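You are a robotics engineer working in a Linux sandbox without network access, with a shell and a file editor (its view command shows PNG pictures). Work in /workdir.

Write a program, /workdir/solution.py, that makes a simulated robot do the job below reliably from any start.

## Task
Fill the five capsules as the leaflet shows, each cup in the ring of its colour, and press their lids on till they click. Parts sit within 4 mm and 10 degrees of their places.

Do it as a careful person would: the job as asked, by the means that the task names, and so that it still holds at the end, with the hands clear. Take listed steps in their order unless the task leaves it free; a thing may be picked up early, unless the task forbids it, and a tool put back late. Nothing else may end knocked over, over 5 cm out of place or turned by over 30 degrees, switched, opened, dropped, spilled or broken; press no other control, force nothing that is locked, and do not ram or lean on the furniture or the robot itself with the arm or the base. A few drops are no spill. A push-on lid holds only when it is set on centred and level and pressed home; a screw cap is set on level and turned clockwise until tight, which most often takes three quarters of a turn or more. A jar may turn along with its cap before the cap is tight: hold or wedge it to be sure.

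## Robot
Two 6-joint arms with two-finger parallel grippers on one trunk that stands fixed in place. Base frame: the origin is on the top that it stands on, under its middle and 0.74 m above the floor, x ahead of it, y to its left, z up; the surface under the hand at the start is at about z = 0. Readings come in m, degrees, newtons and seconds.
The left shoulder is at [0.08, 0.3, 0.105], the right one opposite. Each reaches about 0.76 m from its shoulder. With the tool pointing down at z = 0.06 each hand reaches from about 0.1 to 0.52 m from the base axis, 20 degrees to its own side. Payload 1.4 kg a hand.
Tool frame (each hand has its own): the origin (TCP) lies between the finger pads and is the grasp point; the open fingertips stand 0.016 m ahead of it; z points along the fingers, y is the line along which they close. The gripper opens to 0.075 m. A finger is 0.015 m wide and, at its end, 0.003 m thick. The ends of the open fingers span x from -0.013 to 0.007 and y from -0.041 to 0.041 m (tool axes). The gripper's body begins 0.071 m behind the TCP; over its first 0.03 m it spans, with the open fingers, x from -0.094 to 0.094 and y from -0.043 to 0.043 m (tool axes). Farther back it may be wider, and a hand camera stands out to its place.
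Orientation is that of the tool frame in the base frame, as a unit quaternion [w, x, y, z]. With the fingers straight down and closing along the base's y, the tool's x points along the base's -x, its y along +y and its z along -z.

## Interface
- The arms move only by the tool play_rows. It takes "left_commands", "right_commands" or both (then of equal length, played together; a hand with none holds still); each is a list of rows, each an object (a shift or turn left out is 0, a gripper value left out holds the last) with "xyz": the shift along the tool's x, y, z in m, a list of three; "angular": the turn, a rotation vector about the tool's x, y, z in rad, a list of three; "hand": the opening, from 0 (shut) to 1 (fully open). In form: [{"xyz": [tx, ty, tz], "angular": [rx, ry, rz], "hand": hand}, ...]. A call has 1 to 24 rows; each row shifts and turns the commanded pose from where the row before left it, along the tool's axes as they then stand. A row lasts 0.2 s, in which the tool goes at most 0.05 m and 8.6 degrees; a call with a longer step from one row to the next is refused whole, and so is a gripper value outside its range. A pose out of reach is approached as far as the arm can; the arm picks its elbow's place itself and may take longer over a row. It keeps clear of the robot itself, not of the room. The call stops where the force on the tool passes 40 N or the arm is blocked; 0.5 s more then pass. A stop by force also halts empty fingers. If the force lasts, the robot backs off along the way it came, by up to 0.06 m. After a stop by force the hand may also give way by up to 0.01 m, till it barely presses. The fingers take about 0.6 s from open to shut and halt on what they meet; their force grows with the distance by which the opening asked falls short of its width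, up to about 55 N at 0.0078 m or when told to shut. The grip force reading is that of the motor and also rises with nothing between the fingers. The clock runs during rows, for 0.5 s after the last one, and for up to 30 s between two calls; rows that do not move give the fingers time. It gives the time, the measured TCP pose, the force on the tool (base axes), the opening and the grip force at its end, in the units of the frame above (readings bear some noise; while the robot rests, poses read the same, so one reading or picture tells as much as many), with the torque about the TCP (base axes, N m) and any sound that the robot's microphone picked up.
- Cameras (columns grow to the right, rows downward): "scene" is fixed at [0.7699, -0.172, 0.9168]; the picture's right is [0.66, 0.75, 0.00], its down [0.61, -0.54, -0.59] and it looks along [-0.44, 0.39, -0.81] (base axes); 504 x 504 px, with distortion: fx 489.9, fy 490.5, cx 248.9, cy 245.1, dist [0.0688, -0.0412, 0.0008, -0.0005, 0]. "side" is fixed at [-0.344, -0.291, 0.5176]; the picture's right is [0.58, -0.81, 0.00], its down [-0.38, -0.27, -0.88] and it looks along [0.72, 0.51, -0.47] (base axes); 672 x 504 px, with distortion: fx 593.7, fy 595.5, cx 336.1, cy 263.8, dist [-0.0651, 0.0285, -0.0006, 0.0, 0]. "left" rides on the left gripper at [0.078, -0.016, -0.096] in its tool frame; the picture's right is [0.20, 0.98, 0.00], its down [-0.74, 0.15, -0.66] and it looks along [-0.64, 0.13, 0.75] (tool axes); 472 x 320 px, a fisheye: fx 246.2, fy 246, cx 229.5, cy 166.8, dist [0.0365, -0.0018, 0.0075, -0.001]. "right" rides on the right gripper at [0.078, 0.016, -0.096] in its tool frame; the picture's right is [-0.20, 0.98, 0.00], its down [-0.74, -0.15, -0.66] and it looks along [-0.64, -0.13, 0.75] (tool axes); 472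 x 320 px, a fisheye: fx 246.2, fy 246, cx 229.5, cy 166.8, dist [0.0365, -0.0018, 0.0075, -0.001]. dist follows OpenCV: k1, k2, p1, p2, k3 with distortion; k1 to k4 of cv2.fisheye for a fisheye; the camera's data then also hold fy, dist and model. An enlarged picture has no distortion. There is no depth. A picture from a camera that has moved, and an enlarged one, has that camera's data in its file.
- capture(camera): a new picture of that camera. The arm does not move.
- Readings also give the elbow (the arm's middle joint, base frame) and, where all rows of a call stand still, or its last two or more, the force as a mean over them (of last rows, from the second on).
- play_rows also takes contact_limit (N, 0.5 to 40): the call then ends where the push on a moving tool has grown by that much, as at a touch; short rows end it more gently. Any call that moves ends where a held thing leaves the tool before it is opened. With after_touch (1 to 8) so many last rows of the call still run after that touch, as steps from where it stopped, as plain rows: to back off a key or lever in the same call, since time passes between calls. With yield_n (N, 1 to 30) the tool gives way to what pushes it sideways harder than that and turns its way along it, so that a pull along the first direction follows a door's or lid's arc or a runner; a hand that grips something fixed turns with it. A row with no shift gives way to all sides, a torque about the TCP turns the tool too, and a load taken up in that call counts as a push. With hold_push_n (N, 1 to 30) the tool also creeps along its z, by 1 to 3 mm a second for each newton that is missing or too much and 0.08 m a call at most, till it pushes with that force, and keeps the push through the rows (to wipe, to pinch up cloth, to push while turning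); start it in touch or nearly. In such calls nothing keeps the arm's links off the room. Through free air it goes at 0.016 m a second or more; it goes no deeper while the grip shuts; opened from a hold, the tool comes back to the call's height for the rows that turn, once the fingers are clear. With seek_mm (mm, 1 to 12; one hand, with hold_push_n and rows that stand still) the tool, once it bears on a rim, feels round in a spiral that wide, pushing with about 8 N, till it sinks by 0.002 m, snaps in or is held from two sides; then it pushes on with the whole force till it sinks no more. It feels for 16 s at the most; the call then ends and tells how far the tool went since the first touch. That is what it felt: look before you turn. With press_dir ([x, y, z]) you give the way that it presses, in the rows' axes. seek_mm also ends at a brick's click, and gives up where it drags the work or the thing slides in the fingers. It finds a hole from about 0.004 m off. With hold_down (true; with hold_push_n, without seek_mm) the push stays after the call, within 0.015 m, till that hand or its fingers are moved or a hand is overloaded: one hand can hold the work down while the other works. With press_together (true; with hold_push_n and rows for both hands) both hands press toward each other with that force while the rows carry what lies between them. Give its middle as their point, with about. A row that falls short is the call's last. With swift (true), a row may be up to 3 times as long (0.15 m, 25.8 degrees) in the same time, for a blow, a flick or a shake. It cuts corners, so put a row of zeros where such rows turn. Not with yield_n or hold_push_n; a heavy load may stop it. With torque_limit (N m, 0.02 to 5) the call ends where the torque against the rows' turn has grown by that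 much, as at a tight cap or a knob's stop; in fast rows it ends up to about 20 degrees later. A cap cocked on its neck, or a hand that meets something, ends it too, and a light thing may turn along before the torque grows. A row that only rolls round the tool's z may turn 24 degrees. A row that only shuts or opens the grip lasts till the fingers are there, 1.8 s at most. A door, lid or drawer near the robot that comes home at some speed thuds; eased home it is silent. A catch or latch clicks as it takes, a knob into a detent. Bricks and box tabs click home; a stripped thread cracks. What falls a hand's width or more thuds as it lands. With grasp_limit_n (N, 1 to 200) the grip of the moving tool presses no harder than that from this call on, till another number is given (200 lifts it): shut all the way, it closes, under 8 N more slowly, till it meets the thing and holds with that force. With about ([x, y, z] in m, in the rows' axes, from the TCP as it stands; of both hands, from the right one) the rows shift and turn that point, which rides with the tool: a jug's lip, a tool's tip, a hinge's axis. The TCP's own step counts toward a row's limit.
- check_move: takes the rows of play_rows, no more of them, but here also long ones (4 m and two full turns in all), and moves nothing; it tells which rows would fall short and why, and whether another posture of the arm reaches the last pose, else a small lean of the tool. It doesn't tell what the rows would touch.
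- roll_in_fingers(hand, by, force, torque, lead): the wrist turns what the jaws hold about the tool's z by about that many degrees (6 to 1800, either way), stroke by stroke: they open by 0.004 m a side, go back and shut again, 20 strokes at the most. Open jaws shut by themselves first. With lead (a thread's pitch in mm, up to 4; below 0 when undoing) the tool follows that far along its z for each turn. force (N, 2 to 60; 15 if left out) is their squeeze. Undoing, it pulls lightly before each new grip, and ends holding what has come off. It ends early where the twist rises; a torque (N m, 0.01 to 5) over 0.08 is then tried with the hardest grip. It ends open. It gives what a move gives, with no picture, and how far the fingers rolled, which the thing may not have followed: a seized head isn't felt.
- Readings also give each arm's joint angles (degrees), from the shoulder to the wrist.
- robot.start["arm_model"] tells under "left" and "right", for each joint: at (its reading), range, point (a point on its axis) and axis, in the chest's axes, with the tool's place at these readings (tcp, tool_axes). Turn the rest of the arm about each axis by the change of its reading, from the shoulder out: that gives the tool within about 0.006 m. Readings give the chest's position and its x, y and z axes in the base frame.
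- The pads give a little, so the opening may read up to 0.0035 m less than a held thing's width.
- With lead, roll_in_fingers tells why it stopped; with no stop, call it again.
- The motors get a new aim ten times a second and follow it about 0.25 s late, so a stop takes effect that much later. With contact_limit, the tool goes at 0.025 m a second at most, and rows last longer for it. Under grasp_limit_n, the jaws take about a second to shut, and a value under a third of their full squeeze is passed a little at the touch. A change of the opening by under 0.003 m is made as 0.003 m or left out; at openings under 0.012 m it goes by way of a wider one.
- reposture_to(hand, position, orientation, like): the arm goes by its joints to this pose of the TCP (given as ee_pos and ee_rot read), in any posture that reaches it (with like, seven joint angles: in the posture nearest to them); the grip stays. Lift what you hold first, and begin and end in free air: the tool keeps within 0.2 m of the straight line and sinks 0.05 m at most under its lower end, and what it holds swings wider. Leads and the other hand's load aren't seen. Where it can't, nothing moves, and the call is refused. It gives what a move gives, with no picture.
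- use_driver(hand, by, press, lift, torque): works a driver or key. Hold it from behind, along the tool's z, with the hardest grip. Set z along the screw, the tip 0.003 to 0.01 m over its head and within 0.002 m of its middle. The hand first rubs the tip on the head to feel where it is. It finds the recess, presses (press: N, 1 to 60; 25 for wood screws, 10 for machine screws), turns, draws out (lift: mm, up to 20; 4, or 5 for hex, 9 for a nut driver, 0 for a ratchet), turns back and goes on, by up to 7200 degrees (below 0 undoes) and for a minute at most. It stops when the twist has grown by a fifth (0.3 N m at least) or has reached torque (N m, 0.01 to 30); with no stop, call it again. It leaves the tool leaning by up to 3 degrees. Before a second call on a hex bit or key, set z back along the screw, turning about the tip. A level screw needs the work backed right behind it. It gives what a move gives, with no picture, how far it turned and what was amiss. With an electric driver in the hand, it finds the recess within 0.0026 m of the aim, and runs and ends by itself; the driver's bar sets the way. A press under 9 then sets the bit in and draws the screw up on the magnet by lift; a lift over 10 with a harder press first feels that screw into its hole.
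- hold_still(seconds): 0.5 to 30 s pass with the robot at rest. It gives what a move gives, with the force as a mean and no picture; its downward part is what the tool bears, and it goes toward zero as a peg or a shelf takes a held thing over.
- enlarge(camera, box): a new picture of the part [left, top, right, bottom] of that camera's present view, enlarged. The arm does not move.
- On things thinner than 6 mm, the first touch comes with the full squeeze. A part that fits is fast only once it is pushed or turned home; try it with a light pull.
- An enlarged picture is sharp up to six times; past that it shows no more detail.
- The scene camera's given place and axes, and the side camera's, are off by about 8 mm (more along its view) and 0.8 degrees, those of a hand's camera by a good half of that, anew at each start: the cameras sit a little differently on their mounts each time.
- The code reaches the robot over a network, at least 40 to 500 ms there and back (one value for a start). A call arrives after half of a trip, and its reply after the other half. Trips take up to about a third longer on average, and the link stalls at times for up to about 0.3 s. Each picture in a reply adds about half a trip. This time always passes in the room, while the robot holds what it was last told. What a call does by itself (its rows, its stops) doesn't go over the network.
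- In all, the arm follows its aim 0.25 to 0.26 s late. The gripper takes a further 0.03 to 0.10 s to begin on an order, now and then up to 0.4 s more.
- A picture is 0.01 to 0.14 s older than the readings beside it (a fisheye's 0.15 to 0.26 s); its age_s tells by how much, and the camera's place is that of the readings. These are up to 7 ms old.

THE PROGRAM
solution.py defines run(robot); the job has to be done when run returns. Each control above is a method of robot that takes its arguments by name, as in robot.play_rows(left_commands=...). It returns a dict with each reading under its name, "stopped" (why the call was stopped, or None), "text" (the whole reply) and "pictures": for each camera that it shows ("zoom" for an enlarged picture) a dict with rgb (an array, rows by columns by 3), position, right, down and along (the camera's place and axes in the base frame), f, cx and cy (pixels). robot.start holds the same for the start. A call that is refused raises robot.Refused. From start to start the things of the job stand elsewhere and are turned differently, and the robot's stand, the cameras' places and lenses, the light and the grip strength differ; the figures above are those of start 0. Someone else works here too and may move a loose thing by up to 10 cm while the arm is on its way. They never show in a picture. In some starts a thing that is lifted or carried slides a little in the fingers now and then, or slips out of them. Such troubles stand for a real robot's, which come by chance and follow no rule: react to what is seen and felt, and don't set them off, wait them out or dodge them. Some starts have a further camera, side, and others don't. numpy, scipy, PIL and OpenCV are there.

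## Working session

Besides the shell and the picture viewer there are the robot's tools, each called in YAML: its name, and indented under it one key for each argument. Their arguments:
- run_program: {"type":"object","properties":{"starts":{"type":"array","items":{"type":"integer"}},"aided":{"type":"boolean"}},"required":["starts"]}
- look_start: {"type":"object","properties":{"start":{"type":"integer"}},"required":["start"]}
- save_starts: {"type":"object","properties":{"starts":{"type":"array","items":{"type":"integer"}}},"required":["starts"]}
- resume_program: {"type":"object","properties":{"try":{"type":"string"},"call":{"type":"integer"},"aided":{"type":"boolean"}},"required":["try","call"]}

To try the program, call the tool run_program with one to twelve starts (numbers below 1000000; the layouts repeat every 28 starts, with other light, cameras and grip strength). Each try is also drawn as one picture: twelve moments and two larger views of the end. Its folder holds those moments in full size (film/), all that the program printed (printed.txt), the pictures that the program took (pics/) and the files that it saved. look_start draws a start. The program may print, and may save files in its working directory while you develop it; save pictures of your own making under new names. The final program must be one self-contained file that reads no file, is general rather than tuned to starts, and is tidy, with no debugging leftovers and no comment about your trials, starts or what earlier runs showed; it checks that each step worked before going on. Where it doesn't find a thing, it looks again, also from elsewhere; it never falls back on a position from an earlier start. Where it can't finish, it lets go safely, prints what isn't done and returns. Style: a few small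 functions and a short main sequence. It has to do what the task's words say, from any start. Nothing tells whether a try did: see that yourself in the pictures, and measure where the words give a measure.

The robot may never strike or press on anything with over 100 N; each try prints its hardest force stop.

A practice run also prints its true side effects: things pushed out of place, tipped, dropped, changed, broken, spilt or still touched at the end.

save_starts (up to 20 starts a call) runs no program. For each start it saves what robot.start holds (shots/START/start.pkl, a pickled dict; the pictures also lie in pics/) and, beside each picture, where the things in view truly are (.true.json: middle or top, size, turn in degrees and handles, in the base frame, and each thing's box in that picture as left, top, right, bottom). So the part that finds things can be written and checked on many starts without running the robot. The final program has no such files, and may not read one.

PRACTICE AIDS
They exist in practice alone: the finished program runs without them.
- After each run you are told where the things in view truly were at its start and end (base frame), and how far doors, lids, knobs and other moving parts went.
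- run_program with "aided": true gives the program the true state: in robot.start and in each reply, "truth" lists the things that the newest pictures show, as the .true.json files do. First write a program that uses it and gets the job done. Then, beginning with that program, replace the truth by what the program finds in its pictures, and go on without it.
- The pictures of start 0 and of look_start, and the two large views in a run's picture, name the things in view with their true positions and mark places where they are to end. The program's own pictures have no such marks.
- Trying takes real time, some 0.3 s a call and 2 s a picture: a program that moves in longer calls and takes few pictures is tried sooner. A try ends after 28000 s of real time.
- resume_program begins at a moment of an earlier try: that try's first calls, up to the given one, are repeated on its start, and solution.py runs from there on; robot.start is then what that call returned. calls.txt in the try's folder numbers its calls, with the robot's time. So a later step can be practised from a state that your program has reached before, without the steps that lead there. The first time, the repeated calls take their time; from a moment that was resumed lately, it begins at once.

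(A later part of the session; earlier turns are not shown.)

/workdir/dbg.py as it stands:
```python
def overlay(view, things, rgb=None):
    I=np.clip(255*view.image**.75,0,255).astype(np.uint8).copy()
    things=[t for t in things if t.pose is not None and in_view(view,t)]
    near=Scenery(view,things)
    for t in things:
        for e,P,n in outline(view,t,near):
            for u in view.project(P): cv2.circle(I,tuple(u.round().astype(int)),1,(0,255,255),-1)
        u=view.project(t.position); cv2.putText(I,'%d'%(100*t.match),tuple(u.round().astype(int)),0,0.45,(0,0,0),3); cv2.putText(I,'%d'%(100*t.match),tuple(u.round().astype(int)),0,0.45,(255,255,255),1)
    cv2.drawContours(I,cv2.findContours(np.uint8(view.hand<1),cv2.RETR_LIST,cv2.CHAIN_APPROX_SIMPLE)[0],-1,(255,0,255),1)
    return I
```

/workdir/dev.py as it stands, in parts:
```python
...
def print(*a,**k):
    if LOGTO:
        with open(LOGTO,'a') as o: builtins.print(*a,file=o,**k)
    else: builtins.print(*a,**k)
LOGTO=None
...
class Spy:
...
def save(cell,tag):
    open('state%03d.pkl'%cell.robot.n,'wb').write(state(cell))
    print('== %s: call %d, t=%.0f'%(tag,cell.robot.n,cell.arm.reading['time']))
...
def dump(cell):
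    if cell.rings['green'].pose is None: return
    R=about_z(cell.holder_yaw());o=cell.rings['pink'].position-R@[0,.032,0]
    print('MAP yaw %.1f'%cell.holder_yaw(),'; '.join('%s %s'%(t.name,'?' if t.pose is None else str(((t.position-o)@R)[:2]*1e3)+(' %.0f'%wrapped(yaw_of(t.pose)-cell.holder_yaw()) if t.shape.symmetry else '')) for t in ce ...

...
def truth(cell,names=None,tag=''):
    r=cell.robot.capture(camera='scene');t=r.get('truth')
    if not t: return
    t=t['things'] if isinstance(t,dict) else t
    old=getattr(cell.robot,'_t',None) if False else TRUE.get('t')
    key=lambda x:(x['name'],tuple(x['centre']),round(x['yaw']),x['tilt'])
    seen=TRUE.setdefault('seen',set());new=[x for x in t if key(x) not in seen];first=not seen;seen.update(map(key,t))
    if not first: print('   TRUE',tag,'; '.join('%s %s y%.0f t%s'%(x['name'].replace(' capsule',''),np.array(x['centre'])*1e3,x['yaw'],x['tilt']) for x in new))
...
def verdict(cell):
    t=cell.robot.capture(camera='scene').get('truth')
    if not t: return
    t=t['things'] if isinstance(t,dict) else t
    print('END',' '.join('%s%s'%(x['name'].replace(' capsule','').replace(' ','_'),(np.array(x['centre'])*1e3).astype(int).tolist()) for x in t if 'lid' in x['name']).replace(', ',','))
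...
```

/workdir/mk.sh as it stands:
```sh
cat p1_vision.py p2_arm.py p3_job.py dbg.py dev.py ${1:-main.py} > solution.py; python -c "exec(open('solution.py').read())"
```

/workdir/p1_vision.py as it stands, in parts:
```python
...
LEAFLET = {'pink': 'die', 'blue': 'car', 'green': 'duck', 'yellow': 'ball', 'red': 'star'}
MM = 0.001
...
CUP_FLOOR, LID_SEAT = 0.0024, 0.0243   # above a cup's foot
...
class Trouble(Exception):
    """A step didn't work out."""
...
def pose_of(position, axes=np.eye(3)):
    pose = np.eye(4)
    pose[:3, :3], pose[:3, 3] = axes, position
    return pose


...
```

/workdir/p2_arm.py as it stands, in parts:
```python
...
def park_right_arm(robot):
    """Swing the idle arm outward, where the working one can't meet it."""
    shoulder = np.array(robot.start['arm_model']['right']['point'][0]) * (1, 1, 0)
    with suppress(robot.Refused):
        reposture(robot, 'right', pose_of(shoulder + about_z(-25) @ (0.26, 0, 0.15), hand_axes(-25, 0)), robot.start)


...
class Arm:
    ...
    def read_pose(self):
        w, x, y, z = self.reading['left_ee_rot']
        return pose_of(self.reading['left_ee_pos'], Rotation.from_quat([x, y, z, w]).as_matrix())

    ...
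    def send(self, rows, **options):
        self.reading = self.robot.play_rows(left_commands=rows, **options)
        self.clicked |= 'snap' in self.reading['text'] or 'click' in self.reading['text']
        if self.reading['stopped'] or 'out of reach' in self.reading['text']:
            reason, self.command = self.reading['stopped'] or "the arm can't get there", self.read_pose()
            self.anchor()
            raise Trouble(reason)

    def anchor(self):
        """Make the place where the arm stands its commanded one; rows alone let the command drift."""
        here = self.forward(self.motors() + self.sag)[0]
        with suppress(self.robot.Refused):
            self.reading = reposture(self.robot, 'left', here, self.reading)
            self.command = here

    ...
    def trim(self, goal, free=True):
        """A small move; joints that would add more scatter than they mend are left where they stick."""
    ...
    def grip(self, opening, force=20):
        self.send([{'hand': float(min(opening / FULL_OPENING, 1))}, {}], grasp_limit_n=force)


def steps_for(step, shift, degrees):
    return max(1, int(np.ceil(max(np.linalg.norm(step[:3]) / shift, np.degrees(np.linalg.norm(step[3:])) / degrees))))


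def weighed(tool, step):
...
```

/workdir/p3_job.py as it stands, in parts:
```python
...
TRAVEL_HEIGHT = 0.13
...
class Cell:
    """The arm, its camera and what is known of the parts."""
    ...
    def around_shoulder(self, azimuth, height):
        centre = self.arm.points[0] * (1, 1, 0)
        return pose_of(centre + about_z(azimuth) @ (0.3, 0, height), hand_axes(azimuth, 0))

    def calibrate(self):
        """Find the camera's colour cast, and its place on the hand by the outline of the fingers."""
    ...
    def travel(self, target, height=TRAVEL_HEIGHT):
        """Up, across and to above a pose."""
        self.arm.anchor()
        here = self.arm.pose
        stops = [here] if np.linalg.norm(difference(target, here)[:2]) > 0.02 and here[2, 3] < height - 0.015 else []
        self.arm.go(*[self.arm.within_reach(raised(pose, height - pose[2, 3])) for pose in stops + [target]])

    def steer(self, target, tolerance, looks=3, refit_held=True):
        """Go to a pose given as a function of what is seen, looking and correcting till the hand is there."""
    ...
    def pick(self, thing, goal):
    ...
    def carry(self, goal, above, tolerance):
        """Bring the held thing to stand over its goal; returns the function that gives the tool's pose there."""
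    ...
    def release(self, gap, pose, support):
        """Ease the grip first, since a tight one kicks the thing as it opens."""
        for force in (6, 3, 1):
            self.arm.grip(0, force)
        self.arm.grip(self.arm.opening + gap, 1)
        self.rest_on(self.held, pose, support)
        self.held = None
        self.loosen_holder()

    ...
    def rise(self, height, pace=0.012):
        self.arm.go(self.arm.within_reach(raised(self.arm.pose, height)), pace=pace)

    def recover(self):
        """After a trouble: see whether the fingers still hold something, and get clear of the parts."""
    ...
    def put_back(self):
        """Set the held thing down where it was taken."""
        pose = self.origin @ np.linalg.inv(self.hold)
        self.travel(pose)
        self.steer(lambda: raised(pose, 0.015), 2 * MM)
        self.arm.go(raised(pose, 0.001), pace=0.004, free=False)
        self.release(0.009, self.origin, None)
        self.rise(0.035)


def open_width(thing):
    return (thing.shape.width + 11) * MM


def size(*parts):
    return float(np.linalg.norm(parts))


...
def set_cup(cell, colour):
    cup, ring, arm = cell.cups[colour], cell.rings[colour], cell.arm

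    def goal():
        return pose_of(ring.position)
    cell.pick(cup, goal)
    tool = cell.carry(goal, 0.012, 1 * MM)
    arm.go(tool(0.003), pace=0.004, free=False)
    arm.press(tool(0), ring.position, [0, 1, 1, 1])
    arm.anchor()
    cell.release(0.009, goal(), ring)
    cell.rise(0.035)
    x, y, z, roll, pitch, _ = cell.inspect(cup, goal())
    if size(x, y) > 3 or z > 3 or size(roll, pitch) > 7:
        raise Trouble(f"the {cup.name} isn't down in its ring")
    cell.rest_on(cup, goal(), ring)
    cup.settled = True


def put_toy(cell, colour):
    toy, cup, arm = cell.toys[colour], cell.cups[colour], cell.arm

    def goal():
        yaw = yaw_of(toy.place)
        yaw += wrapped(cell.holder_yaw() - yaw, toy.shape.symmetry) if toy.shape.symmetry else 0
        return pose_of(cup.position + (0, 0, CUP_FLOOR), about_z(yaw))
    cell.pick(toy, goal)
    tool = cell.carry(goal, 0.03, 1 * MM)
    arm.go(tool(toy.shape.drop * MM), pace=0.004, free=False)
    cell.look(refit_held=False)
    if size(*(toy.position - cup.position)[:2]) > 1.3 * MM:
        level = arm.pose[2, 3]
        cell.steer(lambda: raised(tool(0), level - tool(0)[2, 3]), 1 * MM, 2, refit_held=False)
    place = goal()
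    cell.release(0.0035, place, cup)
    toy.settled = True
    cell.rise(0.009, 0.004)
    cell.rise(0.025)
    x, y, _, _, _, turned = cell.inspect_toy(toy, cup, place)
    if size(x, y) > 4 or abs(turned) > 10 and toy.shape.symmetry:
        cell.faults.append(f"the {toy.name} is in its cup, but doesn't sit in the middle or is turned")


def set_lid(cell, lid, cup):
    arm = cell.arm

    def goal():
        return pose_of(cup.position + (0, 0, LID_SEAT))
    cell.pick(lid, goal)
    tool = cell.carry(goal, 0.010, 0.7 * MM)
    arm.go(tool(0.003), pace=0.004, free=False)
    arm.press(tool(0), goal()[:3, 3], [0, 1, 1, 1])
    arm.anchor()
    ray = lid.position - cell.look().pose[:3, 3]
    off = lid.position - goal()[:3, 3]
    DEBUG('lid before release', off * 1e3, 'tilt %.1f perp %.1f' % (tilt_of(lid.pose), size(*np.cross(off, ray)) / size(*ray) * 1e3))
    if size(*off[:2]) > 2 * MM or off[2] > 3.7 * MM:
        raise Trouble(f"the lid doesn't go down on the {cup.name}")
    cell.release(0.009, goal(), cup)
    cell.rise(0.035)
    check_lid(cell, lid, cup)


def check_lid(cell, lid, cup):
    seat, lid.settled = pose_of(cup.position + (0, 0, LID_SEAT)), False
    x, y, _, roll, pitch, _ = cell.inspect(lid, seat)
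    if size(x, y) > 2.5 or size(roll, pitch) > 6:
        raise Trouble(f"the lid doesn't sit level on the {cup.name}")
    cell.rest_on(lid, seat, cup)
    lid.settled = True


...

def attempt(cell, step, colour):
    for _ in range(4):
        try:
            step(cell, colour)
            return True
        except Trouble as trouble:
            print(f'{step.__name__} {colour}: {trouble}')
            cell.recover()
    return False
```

```bash
cd /workdir && cat p1_vision.py
```

```text
"""Fill the five capsules as the leaflet shows: cups into rings, toys into cups, lids pressed on.

The left arm does the job. Its readings are some degrees off, so every move is guided by its hand
camera: outline models of the parts are fitted to each picture, which tells both where the parts
are and where the fingers truly are. Shapes are given in mm, all else in m and degrees.
"""
import itertools
from contextlib import suppress
from dataclasses import dataclass, replace

import cv2
import numpy as np
from scipy.linalg import block_diag
from scipy.spatial.transform import Rotation

LEAFLET = {'pink': 'die', 'blue': 'car', 'green': 'duck', 'yellow': 'ball', 'red': 'star'}
MM = 0.001
BOARD, PLATE = 0.006, 0.0288          # heights of the board's top and of the holder's plate
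CUP_FLOOR, LID_SEAT = 0.0024, 0.0243   # above a cup's foot
FULL_OPENING = 0.075


class Trouble(Exception):
    """A step didn't work out."""


# ---------------------------------------------------------------- geometry

def turn(vector):
    return cv2.Rodrigues(np.asarray(vector, float))[0]


def turn_of(matrix):
    return Rotation.from_matrix(matrix[:3, :3]).as_rotvec()


def about_z(degrees):
    return turn([0, 0, np.radians(degrees)])


def pose_of(position, axes=np.eye(3)):
    pose = np.eye(4)
    pose[:3, :3], pose[:3, 3] = axes, position
    return pose


def nudged(pose, step, pivot=None):
    """The pose shifted by step[:3] and turned by step[3:] about the pivot, in the outer axes."""
    pivot = pose[:3, 3] if pivot is None else pivot
    rotation = turn(step[3:])
    return pose_of(pivot + step[:3] + rotation @ (pose[:3, 3] - pivot), rotation @ pose[:3, :3])


def difference(to, origin):
    """The step that nudges one pose into another."""
    return np.r_[to[:3, 3] - origin[:3, 3], turn_of(to[:3, :3] @ origin[:3, :3].T)]


def raised(pose, height):
    return nudged(pose, np.array([0, 0, height, 0, 0, 0]))


def placed(pose, points):
    return points @ pose[:3, :3].T + pose[:3, 3]


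def yaw_of(pose):
    return np.degrees(np.arctan2(pose[1, 0], pose[0, 0]))


def tilt_of(pose):
    return np.degrees(np.arccos(np.clip(pose[2, 2], -1, 1)))


def bearing(vector):
    return np.degrees(np.arctan2(vector[1], vector[0]))


def wrapped(degrees, period=360):
    return (degrees + period / 2) % period - period / 2


def doubt_of(shift, angle, axes=np.eye(3)):
    """The covariance of a pose that may be off by so many mm along these axes and degrees about them."""
    root = block_diag(axes * shift * MM, axes * np.radians(angle))
    return root @ root.T


# ---------------------------------------------------------------- shapes of the parts

def lathe(profile, at=(0, 0, 0), squash=1, count=40):
    angle = np.linspace(0, 2 * np.pi, count, endpoint=False)
    return np.vstack([np.c_[r * np.cos(angle), squash * r * np.sin(angle), np.full(count, z)]
                      for r, z in profile]) + at


def sphere(radius, at):
    return lathe([(radius * np.sin(a), radius * np.cos(a)) for a in np.linspace(0, np.pi, 14)], at, count=28)


def block(size, at, rounding=1.0):
    corners = np.array([(x, y, z) for x in (-1, 1) for y in (-1, 1) for z in (-1, 1)])
    facets = np.maximum(corners[1:], 0) / np.linalg.norm(np.maximum(corners[1:], 0), axis=1)[:, None]
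    return (corners[:, None] * (np.array(size) / 2 + rounding * (facets - 1))).reshape(-1, 3) + at


def star_point(degrees):
    corners = [(x, y, z) for x, y in ((0, 0), (3.9, 5.4), (0, 13.1), (-3.9, 5.4)) for z in (0, 14.3)]
    return np.array(corners) @ about_z(degrees).T


@dataclass
class Shape:
    parts: list                 # (kind of edge, corners of a convex piece)
    radius: float
    height: float
    symmetry: float = 0         # the turn after which it looks the same; 0 if round
    width: float = 0            # between the fingers
    grip: tuple = (0, 0, 0)     # where the middle between the fingertips goes
    headings: tuple = tuple(range(0, 360, 15))
    drop: float = 0             # height from which it is let go, as the fingers don't fit deeper into a cup
    lowest: float = -1          # the outline below this height is too faint to use
    force: float = 15           # of the grip
    roll: float = 0.3           # by which it may roll between the fingers
    face: float = -1            # inside a cup, only what is above this height keeps its own colour

    def top(self):
        parts = [(edge, corners[corners[:, 2] > self.face]) for edge, corners in self.parts]
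        return replace(self, parts=[part for part in parts if len(part[1])])


SHAPES = {
    'ring': Shape([('rim', lathe([(28.36, 0), (28.36, 12.2)])), ('hole', lathe([(24.52, 0)])),
                   ('hole', lathe([(24.52, 11)]))], 28.4, 12.2),
    'cup': Shape([('rim', lathe([(14, 0), (19, 2), (22.5, 6), (23.65, 13), (23.9, 24.3)])),
                  ('lip', lathe([(21.5, 24.3), (21.5, 27.7), (20.5, 29)])), ('mouth', lathe([(18.72, 29)]))],
                 24, 29, width=48, grip=(0, 0, 17), lowest=10.5),
    'lid': Shape([('shell', lathe([(24.1, 0.5), (24.04, 12.2), (23.4, 15), (22.1, 17.4), (20.2, 19.6), (17.6, 21.4),
                                   (14.5, 23), (10.9, 24.3), (7.2, 25.2), (3.5, 25.8), (0, 26.05)]))],
                 24, 26, width=48, grip=(0, 0, 5)),
    'ball': Shape([('rim', sphere(11.88, (0, 0, 11.7)))], 12, 23.6, width=24, grip=(0, 0, 8.5), drop=21),
    'die': Shape([('rim', block((18.2, 18.2, 18.3), (0, 0, 9.15), 2.1))],
                 11, 18.3, 90, 18, (0, 0, 12), (0, 90, 180, 270), 10, face=15.5),
    'car': Shape([('rim', block((24.4, 12, 6.5), (0, 0, 7.15))), ('rim', block((13.4, 11.3, 8.3), (-2.1, 0, 12.15)))],
                 12, 16.3, 360, 13, (-2.1, 0, 12.3), (0, 180), 5, force=4, face=14.5),
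    'duck': Shape([('rim', lathe([(8.6, 0), (11.9, 9), (6.8, 12.6)], (-0.6, 0, 0), 0.765, 24)),
                   ('head', sphere(5.8, (4.8, 0, 17.2))), ('beak', block((5, 4.9, 1.8), (11.5, 0, 16.5), 0.5))],
                  11, 23, 360, 18, (-0.6, 0, 6.3), (0, 180), 15, roll=5),
    'star': Shape([('rim', star_point(72 * k)) for k in range(5)],
                  12, 14.3, 72, 25, (0, 0, 8.5), tuple(range(0, 360, 36)), 21, face=14),
}
TOY_COLOURS = {'ball': 'orange', 'die': 'white', 'car': 'red', 'duck': 'yellow', 'star': 'purple'}
HUES = {'red': (-4.5, 13, .45), 'orange': (14, 28, .72), 'yellow': (38, 57, .5), 'green': (62, 150, .25),
        'blue': (218, 256, .3), 'purple': (258, 305, .42), 'pink': (-42, -4.5, .25), 'wood': (18, 38, .22),
        'beak': (10, 32, .64)}
HOLLOW = ('hole', 'mouth')
CUT_BY = {'rim': ('rim', 'lip', 'head', 'beak'), 'head': ('rim', 'beak'), 'beak': ('head',), 'hole': ('hole',)}


def finger_shape(opening):
    """Both fingers in the tool frame; a level is (distance from the tip, back edge, thickness)."""
    levels = [(0, -5.4, 2.5), (24, -25, 6.8), (55, -50, 26), (70, -60, 34)]
    corners = [[(x, opening / MM / 2 + 0.24 + y, 16 - up) for x in (7, back) for y in (0, thick)]
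               for up, back, thick in levels]
    return Shape([('rim', np.array(a + b) * (1, side, 1)) for side in (-1, 1) for a, b in zip(corners, corners[1:])],
                 0, 0)


@dataclass(eq=False)
class Thing:
    name: str
    colour: str
    shape: Shape
    floor: float = BOARD
    pose: np.ndarray = None     # of the middle of its foot; None while its place isn't known
    settled: bool = False       # part of the holder, or seen to be in its place there
    match: float = 0            # share of its outline that the last picture confirmed
    cover: float = 0            # share of its outline along which its colour was seen
    shown: float = 0            # share of its outline that wasn't hidden in it

    @property
    def place(self):
        if self.pose is None:
            raise Trouble(f"the {self.name} isn't where it was")
        return self.pose

    @property
    def position(self):
        return self.place[:3, 3]


# ---------------------------------------------------------------- pictures

def sample(image, pixels):
    pixels = pixels.astype(np.float32)
    return cv2.remap(image, pixels[..., 0], pixels[..., 1], cv2.INTER_LINEAR, borderMode=cv2.BORDER_CONSTANT)


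class View:
    """An enlarged picture of the hand camera, with a mask for each colour and the camera's pose."""

    def __init__(self, shot, white):
        self.image = cv2.GaussianBlur(shot['rgb'].astype(np.float32), (0, 0), 0.8) / np.float32(255 * white)
        hue, saturation, value = cv2.split(cv2.cvtColor(self.image, cv2.COLOR_RGB2HSV))
        masks = {name: ((hue - low) % 360 < high - low) & (saturation > least) & (value > .04)
                 for name, (low, high, least) in HUES.items()}
        masks['white'] = (saturation < .27) & (value > .13)
        masks['milky'] = masks['white'] & (value > .3) & (self.image[..., 2] > 1.05 * self.image[..., 0])
        masks['dark'] = (saturation < .45) & (value < .27)
        self.masks = {name: mask.astype(np.float32) for name, mask in masks.items()}
        self.size, self.focal, self.centre = len(value), shot['f'], np.array([shot['cx'], shot['cy']])
        axes = np.array([shot['right'], shot['down'], shot['along']]).T
        self.pose = pose_of(shot['position'], turn(turn_of(axes)))
        self.hand = np.full((self.size, self.size), 9, np.float32)     # 0 where the hand and its load hide the room

    def pivot(self):
        return placed(self.pose, np.array([0, 0, 0.125]))

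    def local(self, points):
        return (points - self.pose[:3, 3]) @ self.pose[:3, :3]

    def project(self, points):
        local = self.local(points)
        return local[..., :2] / np.maximum(local[..., 2:], 0.02) * self.focal + self.centre


def white_of(rgb):
    """The colour of grey in a picture of the grey fingers."""
    pixels = cv2.blur(rgb.astype(np.float32), (5, 5)).reshape(-1, 3) + 1
    shade = pixels.mean(1)
    tint = pixels / shade[:, None]
    fingers = np.median(tint[shade < np.percentile(shade, 12)], axis=0)
    return np.median(tint[np.abs(tint - fingers).max(1) < 0.06], axis=0)


def within(polygon, pixels, margin):
    side = np.roll(polygon, -1, 0) - polygon
    normal = side[:, ::-1] * (1, -1) / (np.linalg.norm(side, axis=1)[:, None] + 1e-9)
    return (pixels @ normal.T - (polygon * normal).sum(1)).max(1) < margin


def silhouettes(view, thing):
    """For each piece of a thing: its kind of edge and its corners round the outline, in space and in pixels."""
    pieces = []
    for edge, corners in thing.shape.parts:
        points = placed(thing.pose, corners * MM)
        pixels = view.project(points)
        order = cv2.convexHull(pixels.astype(np.float32), returnPoints=False)[:, 0]
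        pieces.append((edge, points[order], pixels[order]))
    return pieces


def covers(view, thing, pixels):
    solid, through = np.zeros(len(pixels), bool), []
    for edge, _, polygon in silhouettes(view, thing):
        if edge == 'hole':
            through.append(within(polygon, pixels, -2))
        else:
            solid |= within(polygon, pixels, 2)
    return solid & ~np.all(through, 0) if through else solid


def distance_map(view, thing, distance, margin):
    """A thing's distance where it covers the picture, else 9; one sees on into a cup's mouth."""
    layer = np.full_like(view.hand, 9)
    for edge, _, pixels in silhouettes(view, thing):
        polygon = np.int32(pixels.round())
        cv2.fillConvexPoly(layer, polygon, {'hole': 9, 'mouth': distance + 0.02}.get(edge, distance))
        if edge not in HOLLOW:
            cv2.polylines(layer, [polygon], True, distance, 2 * margin + 1)
    return layer


class Scenery:
    """Things in a view, and for each pixel how far off the nearest of them is."""

    def __init__(self, view, things):
        self.things, self.nearest = things, view.hand.copy()
        for thing in things:
            np.minimum(self.nearest, distance_map(view, thing, distance_to(view, thing), 2), out=self.nearest)


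def distance_to(view, thing):
    middle = thing.position + (0, 0, thing.shape.height * MM / 2)
    return float(np.linalg.norm(view.local(middle))) + (0.03 if thing.shape is SHAPES['ring'] else 0)


def in_view(view, thing):
    depth = view.local(thing.position)[2]
    return depth > 0.05 and np.abs(view.project(thing.position) - view.size / 2).max() < view.size / 2 + 12 / depth


def along_outline(edge, corners, polygon):
    """Evenly spread points round one piece, and their normals in the picture, which point away from its colour."""
    side = np.roll(polygon, -1, 0) - polygon
    length = np.linalg.norm(side, axis=1) + 1e-9
    run = np.r_[0, np.cumsum(length)]
    along = np.arange(1, run[-1], np.clip(run[-1] / 80, 2.5, 8))
    k = np.searchsorted(run, along) - 1
    points = corners[k] + ((along - run[k]) / length[k])[:, None] * (np.roll(corners, -1, 0) - corners)[k]
    return points, (side[:, ::-1] * (1, -1) / length[:, None])[k] * (-1 if edge in HOLLOW else 1)


def outline(view, thing, scenery):
    """The part of a thing's outline that is neither hidden nor set against its own colour,
    as a list of (kind of edge, points, normals)."""
    pieces, visible, whole = silhouettes(view, thing), [], 0
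    alike = [other for other in scenery.things if other.colour == thing.colour and other is not thing]
    for edge, corners, polygon in pieces:
        if edge == 'lip':       # too shiny to show a true edge
            continue
        points, normals = along_outline(edge, corners, polygon)
        pixels = view.project(points)
        keep = (points - thing.position) @ thing.pose[:3, 2] > thing.shape.lowest * MM
        for other_edge, _, other in pieces:
            if other is not polygon and other_edge in CUT_BY.get(edge, ()):
                keep &= within(other, pixels, -0.5) if edge == 'hole' else ~within(other, pixels, 0.5)
        whole += keep.sum()
        column, row = np.clip(pixels, 0, view.size - 1).astype(int).T
        keep &= np.abs(pixels - view.size / 2).max(1) < view.size / 2 - 8
        keep &= scenery.nearest[row, column] > distance_to(view, thing) - 0.001
        for other in alike if edge != 'mouth' else []:
            keep &= ~covers(view, other, pixels + 3 * normals)
        if keep.any():
            visible.append((edge, points[keep], normals[keep]))
    thing.shown = sum(len(points) for _, points, _ in visible) / max(whole, 1)
    return visible


def find_edges(view, colour, edge, points, normals, reach):
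    """How many pixels along each normal the colour's edge truly lies (nan where there is none),
    and whether the colour is there on the inner side."""
    band = int(round(3 * MM * view.focal / view.local(points)[:, 2].mean())) if edge == 'shell' else 0
    steps, count = np.arange(-2 * reach - 12 - band, 2 * reach + 7) / 2, 4 * reach + 1
    line = view.project(points)[:, None] + steps[:, None] * normals[:, None]
    across = (normals[:, ::-1] * (-1.2, 1.2))[:, None]
    shade = sum(sample(view.image, line + k * across) for k in (-1, 0, 1)) / 3
    mask = sample(view.masks['beak' if edge == 'beak' else colour], line)
    inside, outside = np.maximum(mask[:, 6:6 + count], 0.7 * mask[:, :count]), mask[:, -count:]
    outer, inner = shade[:, 14:-4], shade[:, 10:-8]
    change = (outer - inner) / (0.04 + (outer + inner).mean(2, keepdims=True) / 2)
    if edge == 'mouth':
        strength = 1.7 * np.maximum(-change.mean(2), 0)
        inside, outside = np.maximum(inside, outside), 0 * outside
        score = strength * inside
    else:
        contrast = np.linalg.norm(change, axis=2)
        strength = contrast[:, band:]
        score = strength + contrast[:, :count] / 2 if band else strength
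        score = score * inside * (1 - outside * (0.5 if band else 1))
    rows, best = np.arange(len(points)), np.clip(score.argmax(1), 1, count - 2)
    for _ in range(2 if band else 1):
        here = strength[rows, best]
        best = np.clip(best + (strength[rows, best + 1] > here) - (strength[rows, best - 1] > here), 1, count - 2)
    before, peak, after = (strength[rows, best + k] for k in (-1, 0, 1))
    offset = best / 2 - reach + (before - after) / 4 / np.minimum(before - 2 * peak + after, -1e-6)
    offset[(peak < np.maximum(before, after)) | (peak < 0.09) | (score.max(1) < 0.07)] = np.nan
    return offset, inside[:, 2 * reach] > 0.5


EDGE_WEIGHT = 0.2       # of one point of an outline, per square pixel
SWELL = 0.15 * MM       # by which a whole outline may look too wide or too narrow
FIXED = doubt_of(1e-3, 1e-3)


def edge_terms(view, thing, scenery, reach):
    """What the edges near a thing's outline say of its pose and the camera's, as a matrix [curvature | pull]."""
    terms, counts = np.diag([0] * 12 + [SWELL ** -2, 0]), np.array([0, 0, 1e-6])
    for edge, points, normals in outline(view, thing, scenery):
        offset, coloured = find_edges(view, thing.colour, edge, points, normals, reach)
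        weight = np.nan_to_num(EDGE_WEIGHT / (1 + (4 * offset / reach) ** 2))
        local = view.local(points)
        scale = view.focal / local[:, 2:]
        slope = np.c_[normals, -(normals * local[:, :2]).sum(1) / local[:, 2]] * scale @ view.pose[:3, :3].T
        rows = np.c_[slope, np.cross(points - thing.position, slope),
                     -slope, -np.cross(points - view.pivot(), slope), scale, np.nan_to_num(offset)]
        terms += rows.T @ (rows * weight[:, None])
        counts += np.sum(np.abs(offset) < 1.3), coloured.sum(), len(points)
    thing.match, thing.cover = counts[:2] / counts[2]
    return np.delete(terms - np.outer(terms[12], terms[12]) / terms[12, 12], 12, 1)[:12]


def fit(view, things, doubt, known, reaches, shift=(0, 0, 0)):
    """Move things and camera till the outlines lie on the picture's edges, beginning with a shift of the camera.
    Doubt is the covariance of their poses, the camera's last; returns what is left of it."""
    prior, total = np.linalg.inv(doubt), np.r_[np.zeros(len(doubt) - 6), shift, 0, 0, 0]
    view.pose = nudged(view.pose, total[-6:])
    scenery = Scenery(view, known)
    for reach in reaches:
        curvature, pull = prior.copy(), -prior @ total
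        for k, thing in enumerate(things):
            if in_view(view, thing):
                slots, terms = np.r_[6 * k:6 * k + 6, -6:0], edge_terms(view, thing, scenery, reach)
                if reach > 4 or thing.match > 0.25:
                    curvature[np.ix_(slots, slots)] += terms[:, :-1]
                    pull[slots] += terms[:, -1]
        step = np.linalg.solve(curvature, pull)
        total += step
        view.pose = nudged(view.pose, step[-6:], view.pivot())
        for thing, own in zip(things, step.reshape(-1, 6)):
            thing.pose = nudged(thing.pose, own)
        if np.abs(step.reshape(-1, 6)[:, :3]).max() > 1.5 * MM:
            scenery = Scenery(view, known)
    return np.linalg.inv(curvature)


def best_shift(view, things, scenery, reach):
    """The level shift, by reach at most, after which the things' colours fit the picture best."""
    span = np.linspace(-reach, reach, 2 * int(min(reach / MM, 12 + reach / 0.008)) + 1)
    shifts = np.stack(np.meshgrid(span, span, [0]), -1).reshape(-1, 1, 3)
    score = -3 * np.linalg.norm(shifts[:, 0], axis=1) / reach
    for thing in things:
        mask = cv2.blur(view.masks[seeking_colour(thing)], (5, 5))
        for edge, points, normals in outline(view, thing, scenery):
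            if edge != 'mouth':
                pixels = view.project(points[::2] + shifts)
                score += (sample(mask, pixels - 5 * normals[::2]) - sample(mask, pixels + 5 * normals[::2])).sum(1)
    return shifts[score.argmax(), 0]


def seeking_colour(thing):
    return 'milky' if thing.shape is SHAPES['lid'] else thing.colour


def board_in(view):
    """Mask of the wooden board with all that stands on it."""
    wood = cv2.morphologyEx(np.uint8(view.masks['wood']), cv2.MORPH_OPEN, np.ones((3, 3)))
    contours = cv2.findContours(wood, cv2.RETR_EXTERNAL, cv2.CHAIN_APPROX_SIMPLE)[0]
    mask = np.zeros(wood.shape, np.float32)
    if contours:
        least = max(map(cv2.contourArea, contours)) / 8
        cv2.fillConvexPoly(mask, cv2.convexHull(np.vstack([c for c in contours if cv2.contourArea(c) >= least])), 1)
    return mask


def likely_spots(view, thing, mask, region):
    """Places in a region of a thing's floor where a patch of the mask has about its size, the likeliest first."""
    shape, cell = thing.shape, 2
    span = np.arange(-150, 151) * cell * MM
    ground = np.stack(np.meshgrid(span + view.pose[0, 3], span + view.pose[1, 3], [thing.floor]), -1)[:, :, 0]
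    plan = sample(mask, view.project(ground + (0, 0, shape.height * MM / 2)))
    plan *= (view.local(ground)[..., 2] > 0.05) & (np.linalg.norm(view.local(ground), axis=2) < 0.33)
    radius = np.hypot(*np.mgrid[-24:25, -24:25]) * cell
    if shape is SHAPES['ring']:
        on, off = np.abs(radius - 26.5) < 2.5, (radius < 16) | (np.abs(radius - 40) < 3)
    else:
        on, off = radius < 0.65 * shape.radius, np.abs(radius - shape.radius - shape.height / 2 - 3) < 3
    score = cv2.filter2D(plan, -1, on / on.sum() - off / off.sum())
    score = cv2.GaussianBlur(score, (0, 0), 1.5)
    peaks = (score == cv2.dilate(score, np.ones((11, 11)))) & (score > 0.35) & (sample(region, view.project(ground)) > 0.5)
    return ground[peaks][np.argsort(-score[peaks])][:4]


def best_fit(view, thing, poses, doubt, known, least_shown):
    """Fit a thing from each of these poses and keep the best; one turned like the first wins a near tie."""
    best = (0, 0, 0, None)
    for pose in poses:
        thing.pose = pose
        fit(view, [thing], block_diag(doubt, FIXED), known, (10, 8, 6, 4, 3, 3))
        score = thing.match - 0.04 * np.linalg.norm(difference(thing.pose, poses[0])[3:])
        if thing.shown > least_shown and score > best[0]:
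            best = (score, thing.match, thing.shown, thing.pose)
    _, thing.match, thing.shown, thing.pose = best


def turned_poses(thing, position, yaw):
    turns = sorted(np.arange(-thing.shape.symmetry / 2, thing.shape.symmetry / 2, 18), key=abs)
    return [pose_of(position, about_z(yaw + extra)) for extra in turns or [0]]


def filled(mask):
    contours = cv2.findContours(np.uint8(mask), cv2.RETR_EXTERNAL, cv2.CHAIN_APPROX_SIMPLE)[0]
    return cv2.drawContours(np.zeros(mask.shape, np.float32), contours, -1, 1, -1)


def search(view, thing, known, region, yaw):
    """Look for a thing that stands in a region of the picture; its pose stays None if it isn't there."""
    scenery, poses = Scenery(view, known), []
    mask = view.masks[seeking_colour(thing)] * (scenery.nearest > 8)
    for spot in likely_spots(view, thing, filled(mask) if thing.shape is SHAPES['cup'] else mask, region):
        thing.pose = pose_of(spot, about_z(yaw))
        poses += turned_poses(thing, spot + best_shift(view, [thing], scenery, thing.shape.radius * MM / 2), yaw)
    best_fit(view, thing, poses, doubt_of((10, 10, 6), (0.1, 0.1, 20)), known, 0.6)
    if thing.match < 0.5:
        thing.pose = None
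        return
    ray = thing.position - view.pose[:3, 3]
    thing.pose[:3, 3] += ray * (thing.floor - thing.position[2]) / ray[2]
```

```bash
cd /workdir && cat main.py && cat ev2.py && cat ev5.py && ls runs | tail -12
```

```text
def tr(cell,*w,near=None):
    T=cell.arm.reading.get('truth') or []
    x=[x for x in T if all(q in x['name'] for q in w)]
    if near is not None: x=sorted(x,key=lambda x:size(*np.array(x['centre'])*1e3-near[:3]))
    return np.array([*np.array(x[0]['centre'])*1e3,x[0]['yaw'],x[0]['tilt']]).round().astype(int) if x else np.full(5,999)
def land(cell,lid,cup,toy,mode,off):
    arm=cell.arm
    def goal(): return pose_of(cup.position+(0,0,LID_SEAT))
    def snap():
        c=tr(cell,cup.colour,'cup');return c,tr(cell,toy.name)-c,tr(cell,'lid',near=c)-c
    cell.pick(lid,goal)
    tool=cell.carry(goal,0.010,(.7 if mode=='A' else 1.5)*MM);s0=snap();n0=cell.robot.n
    if mode=='A':
        arm.go(tool(0.003),pace=0.004,free=False);arm.press(tool(0),goal()[:3,3],[0,1,1,1]);arm.anchor()
        for f in(6,3,1): arm.grip(0,f)
    else:
        for f in(6,3,1): arm.grip(0,f)
        o=np.r_[about_z(np.random.uniform(0,360))@[off*MM,0,0],0,0,0];cell.steer(lambda:nudged(tool(.0075),o),.5*MM,4)
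        if mode=='C': arm.trim(nudged(tool(.0025),o),free=False)
    s1=snap();est=(arm.pose@cell.hold)[:3,3]-goal()[:3,3]
    arm.grip(arm.opening+.009,1);s2=snap();cell.rest_on(lid,goal(),cup);cell.held=None;cell.loosen_holder();cell.rise(.035)
    r=cell.inspect(lid,goal());p=lid.pose;cell.rest_on(lid,goal(),cup);lid.pose=p if size(*r[3:5])>4 else lid.pose
    builtins.print(mode,cup.colour[:3],'n%d'%(cell.robot.n-n0),'est(%+.1f,%+.1f,%.1f)'%tuple(est*1e3),'T%+d,%+d'%tuple(s0[1][:2]),'dT %+d,%+d y%+d'%tuple((s2[1]-s0[1]+[0,0,0,s2[0][3]-s0[0][3],0])[[0,1,3]]),'cupt%d'%s1[0][4],'L%+d,%+d,%d t%d'%(*s2[2][:3],s2[2][4]+s2[0][4]),'ins %.1f z%.1f %.1f'%(size(*r[:2]),r[2],size(*r[3:5])),'SNAP' if arm.clicked else '')
    return arm.clicked
def run(robot):
    global LOGTO;LOGTO='log.txt'
    cell=restore(robot,'030_start6',355);arm=cell.arm
    for k,c in enumerate(['green','blue','red','yellow']):
        lid=min([l for l in cell.lids if l.floor==BOARD],key=lambda l:size(*l.position-cell.cups[c].position))
        for mode,off in zip('BCBCBCBC',(1,1,1.5,1.5,2,2,2.6,2.6)):
            try:
                if land(cell,lid,cell.cups[c],cell.toys[c],mode,off): arm.clicked=False;break
            except Trouble as e:
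                builtins.print(mode,c,e);cell.recover()
        lid.settled=True
import sys,re,glob
pat=sys.argv[2]
for d in sorted(glob.glob('runs/%s_start*'%sys.argv[1])):
    f=d+'/log.txt'
    import os
    L=open(f if os.path.exists(f) else d+'/printed.txt').read().split('\n');print('#',d[5:]);n=0
    for l in L:
        m=re.match(r'\s*\[(\d+)\]',l)
        if m: n=int(m.group(1))
        if re.search(pat,l): print(' ',n,re.sub(r'\s+',' ',l).replace('. ',' ').replace('.]',']').replace('[ ','[').replace(' ]',']').replace("['",'').replace("']",'')[:int(sys.argv[3]) if len(sys.argv)>3 else 150])
# history of each toy's offset in its cup (changes only)
import sys,glob,pickle,numpy as np
C=dict(duck='green',die='pink',car='blue',star='red',ball='yellow');SY=dict(duck=360,die=90,car=360,star=72,ball=1e-3)
w=lambda a,p:(a+p/2)%p-p/2
for d in sorted(sum((glob.glob('runs/%s*'%a) for a in sys.argv[1].split(',')),[])):
    f=open(d+'/log.pkl','rb');H={k:[] for k in C};snaps=[]
    while True:
        try: n,k,a,r=pickle.load(f)
        except EOFError: break
        if 'snap' in r['text']: snaps.append(n)
        T=r.get('truth') or [];g=lambda *ws:next((x for x in T if all(q in x['name'] for q in ws)),None)
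        for t,c in C.items():
            x,u,h=g(t),g(c,'cup'),g('holder')
            if x and u and h and u['centre'][2]>.04 and .035<x['centre'][2]<.0445:
                e=np.r_[(np.array(x['centre'])-u['centre'])[:2]*1e3,w(x['yaw']-h['yaw'],SY[t]),x['tilt'] if t!='ball' else 0,u['tilt']]
                if np.hypot(*e[:2])<15 and (not H[t] or np.hypot(*(e-H[t][-1][1])[:2])>1.5 or np.abs(e-H[t][-1][1])[2:].max()>2.5): H[t].append((n,e))
    print(d[5:],'snaps',snaps)
    for t in C:
        if len(H[t])>1 or len(sys.argv)>2: print('   %-4s'%t,' '.join('%d(%+d,%+d y%+d%s%s)'%(n,*np.round(e[:3]),' t%d'%e[3] if e[3]>1 else '',' cup t%d'%e[4] if e[4]>1 else '') for n,e in H[t][:9]))
029_start23
029_start24
029_start6
030_start10
030_start20
030_start23
030_start24
030_start3
030_start6
031_start6
032_start6
033_start6
```

```bash
cd /workdir && cp main.py old/main_exp033.py && cp p3_job.py old/p3_e.py && python3 - <<'E'
import re
s=open('p3_job.py').read()
def rep(a,b,n=1):
    global s
    assert s.count(a)==n,(a,s.count(a))
    s=s.replace(a,b)
rep('''        """Ease the grip first, since a tight one kicks the thing as it opens."""
        for force in (6, 3, 1):
            self.arm.grip(0, force)
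        self.arm.grip(self.arm.opening + gap, 1)''','''        self.arm.grip(self.arm.opening + gap, 1)''')
rep('''        self.release(0.009, self.origin, None)''','''        self.arm.ease_grip()
        self.release(0.009, self.origin, None)''')
rep('''    cell.release(0.009, goal(), ring)''','''    arm.ease_grip()
    cell.release(0.009, goal(), ring)''')
rep('''    cell.release(0.0035, place, cup)''','''    arm.ease_grip()
    cell.release(0.0035, place, cup)''')
a=s.index('def set_lid');b=s.index('def check_lid')
s=s[:a]+'''def set_lid(cell, lid, cup):
    """The lid is let go just above its seat, since pushing it sideways there would shake the toy."""
    def goal():
        return pose_of(cup.position + (0, 0, LID_SEAT))
    cell.pick(lid, goal)
    tool = cell.carry(goal, 0.010, 1.5 * MM)
    cell.arm.ease_grip()
    cell.steer(lambda: tool(0.0075), 0.6 * MM, 4)
    cell.arm.trim(tool(0.0025), free=False)
    cell.release(0.009, goal(), cup)
    cell.rise(0.035)
    check_lid(cell, lid, cup)


'''+s[b:]
a=s.index('def attempt')
s=s[:a]+'''def attempt(cell, step, colour):
    """Try a step up to three times; tells whether it worked."""
    for retry in (False, True, True):
        try:
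            if retry:
                cell.recover()
            step(cell, colour)
            return True
        except Trouble as trouble:
            print(f'{step.__name__}, {colour}: {trouble}')
    cell.clear_off()
    return False


def fill_capsules(cell, to_do):
    """Work through the steps, from the farthest ring to the nearest; to_do keeps each capsule's open steps."""
    colours = sorted(to_do, key=lambda colour: -size(*cell.rings[colour].position - cell.arm.points[0]))
    for step in STEPS:
        for colour in 2 * colours:
            if to_do[colour][:1] == [step] and attempt(cell, step, colour):
                to_do[colour].pop(0)
'''
rep('''def open_width(thing):''','''    def clear_off(self):
        """End with empty fingers, high over the parts."""
        for _ in range(3):
            with suppress(Trouble):
                self.recover()
                if self.held:
                    self.put_back()
                return


def open_width(thing):''')
s=s.replace('''        self.rise(0.035)


    def clear_off''','''        self.rise(0.035)

    def clear_off''')
open('p3_job.py','w').write(s)
s=open('p2_arm.py').read()
rep('''grasp_limit_n=force)
''','''grasp_limit_n=force)

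    def ease_grip(self):
        """A tight grip would kick the held thing as it opens."""
        for force in (6, 3, 1):
            self.grip(0, force)
''')
open('p2_arm.py','w').write(s)
E
cat > p4_main.py <<'E'


STEPS = {set_cup: 'the cup is not in its ring', put_toy: 'the toy is not in', close_capsule: 'the lid is not pressed on'}


def run(robot):
    cell, to_do = Cell(robot), {colour: list(STEPS) for colour in LEAFLET}
    try:
        park_right_arm(robot)
        cell.calibrate()
        cell.survey()
        fill_capsules(cell, to_do)
    except Trouble as trouble:
        print(f'Stopped: {trouble}')
    with suppress(Trouble):
        cell.travel(cell.around_shoulder(30, TRAVEL_HEIGHT))
    cell.faults += [f'{colour} capsule: {STEPS[step]}' for colour, steps in to_do.items() for step in steps]
    print('Not done: ' + '; '.join(cell.faults) if cell.faults else 'All five capsules are filled and closed.')
E
cat > main_job.py <<'E'
_run=run;_attempt=attempt;_survey=Cell.survey
def attempt(cell,step,c):
    ok=_attempt(cell,step,c);truth(cell);save(cell,'%s %s %s'%(step.__name__,c,ok));return ok
def survey(cell):
    global CELL;CELL=cell
    truth(cell);_survey(cell);dump(cell);save(cell,'survey');print(np.degrees(cell.arm.backlash).round(2).tolist())
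Cell.survey=survey
def run(robot):
    global LOGTO;LOGTO='log.txt'
    _run(Spy(robot));truth(CELL);verdict(CELL);builtins.print('faults',CELL.faults)
E
echo 'cat p1_vision.py p2_arm.py p3_job.py p4_main.py dbg.py dev.py main.py > solution.py' > mk.sh
echo 'cat p1_vision.py p2_arm.py p3_job.py p4_main.py > solution.py' > mkfinal.sh
cp main_job.py main.py && sh mk.sh && python3 -c "import solution" && tail -30 p3_job.py; grep -n "def put_back" -A26 p3_job.py
```

```text
    if colour not in cell.lid_of:
        spare = [lid for lid in cell.lids if lid not in cell.lid_of.values()]
        cell.lid_of[colour] = max(spare, key=lambda lid: 0 if lid.pose is None else size(*lid.position - cup.position))
    lid = cell.lid_of[colour]
    if not lid.settled:
        set_lid(cell, lid, cup)
    press_lid(cell, lid, cup)


def attempt(cell, step, colour):
    """Try a step up to three times; tells whether it worked."""
    for retry in (False, True, True):
        try:
            if retry:
                cell.recover()
            step(cell, colour)
            return True
        except Trouble as trouble:
            print(f'{step.__name__}, {colour}: {trouble}')
    cell.clear_off()
    return False


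def fill_capsules(cell, to_do):
    """Work through the steps, from the farthest ring to the nearest; to_do keeps each capsule's open steps."""
    colours = sorted(to_do, key=lambda colour: -size(*cell.rings[colour].position - cell.arm.points[0]))
    for step in STEPS:
        for colour in 2 * colours:
            if to_do[colour][:1] == [step] and attempt(cell, step, colour):
                to_do[colour].pop(0)
390:    def put_back(self):
391-        """Set the held thing down where it was taken."""
392-        pose = self.origin @ np.linalg.inv(self.hold)
393-        self.travel(pose)
394-        self.steer(lambda: raised(pose, 0.015), 2 * MM)
395-        self.arm.go(raised(pose, 0.001), pace=0.004, free=False)
396-        self.arm.ease_grip()
397-        self.release(0.009, self.origin, None)
398-        self.rise(0.035)
399-
400-    def clear_off(self):
401-        """End with empty fingers, high over the parts."""
402-        for _ in range(3):
403-            with suppress(Trouble):
404-                self.recover()
405-                if self.held:
406-                    self.put_back()
407-                return
408-
409-
410-def open_width(thing):
411-    return (thing.shape.width + 11) * MM
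412-
413-
414-def size(*parts):
415-    return float(np.linalg.norm(parts))
416-
```

```bash
cd /workdir && python3 - <<'E'
s=open('p2_arm.py').read()
a='''        self.reading = self.robot.play_rows(left_commands=rows, **options)
        self.clicked |= 'snap' in self.reading['text'] or 'click' in self.reading['text']
        if self.reading['stopped'] or 'out of reach' in self.reading['text']:
            reason, self.command = self.reading['stopped'] or "the arm can't get there", self.read_pose()
            self.anchor()
            raise Trouble(reason)
'''
b='''        try:
            self.reading = self.robot.play_rows(left_commands=rows, **options)
        except self.robot.Refused as refusal:
            self.halt(str(refusal))
        self.clicked |= 'snap' in self.reading['text'] or 'click' in self.reading['text']
        if self.reading['stopped'] or 'out of reach' in self.reading['text']:
            self.halt(self.reading['stopped'] or "the arm can't get there")

    def halt(self, reason):
        self.command = self.read_pose()
        self.anchor()
        raise Trouble(reason)
'''
assert a in s
open('p2_arm.py','w').write(s.replace(a,b))
E
sh mk.sh && python3 -c "import solution"
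```

```text
(no output)
```

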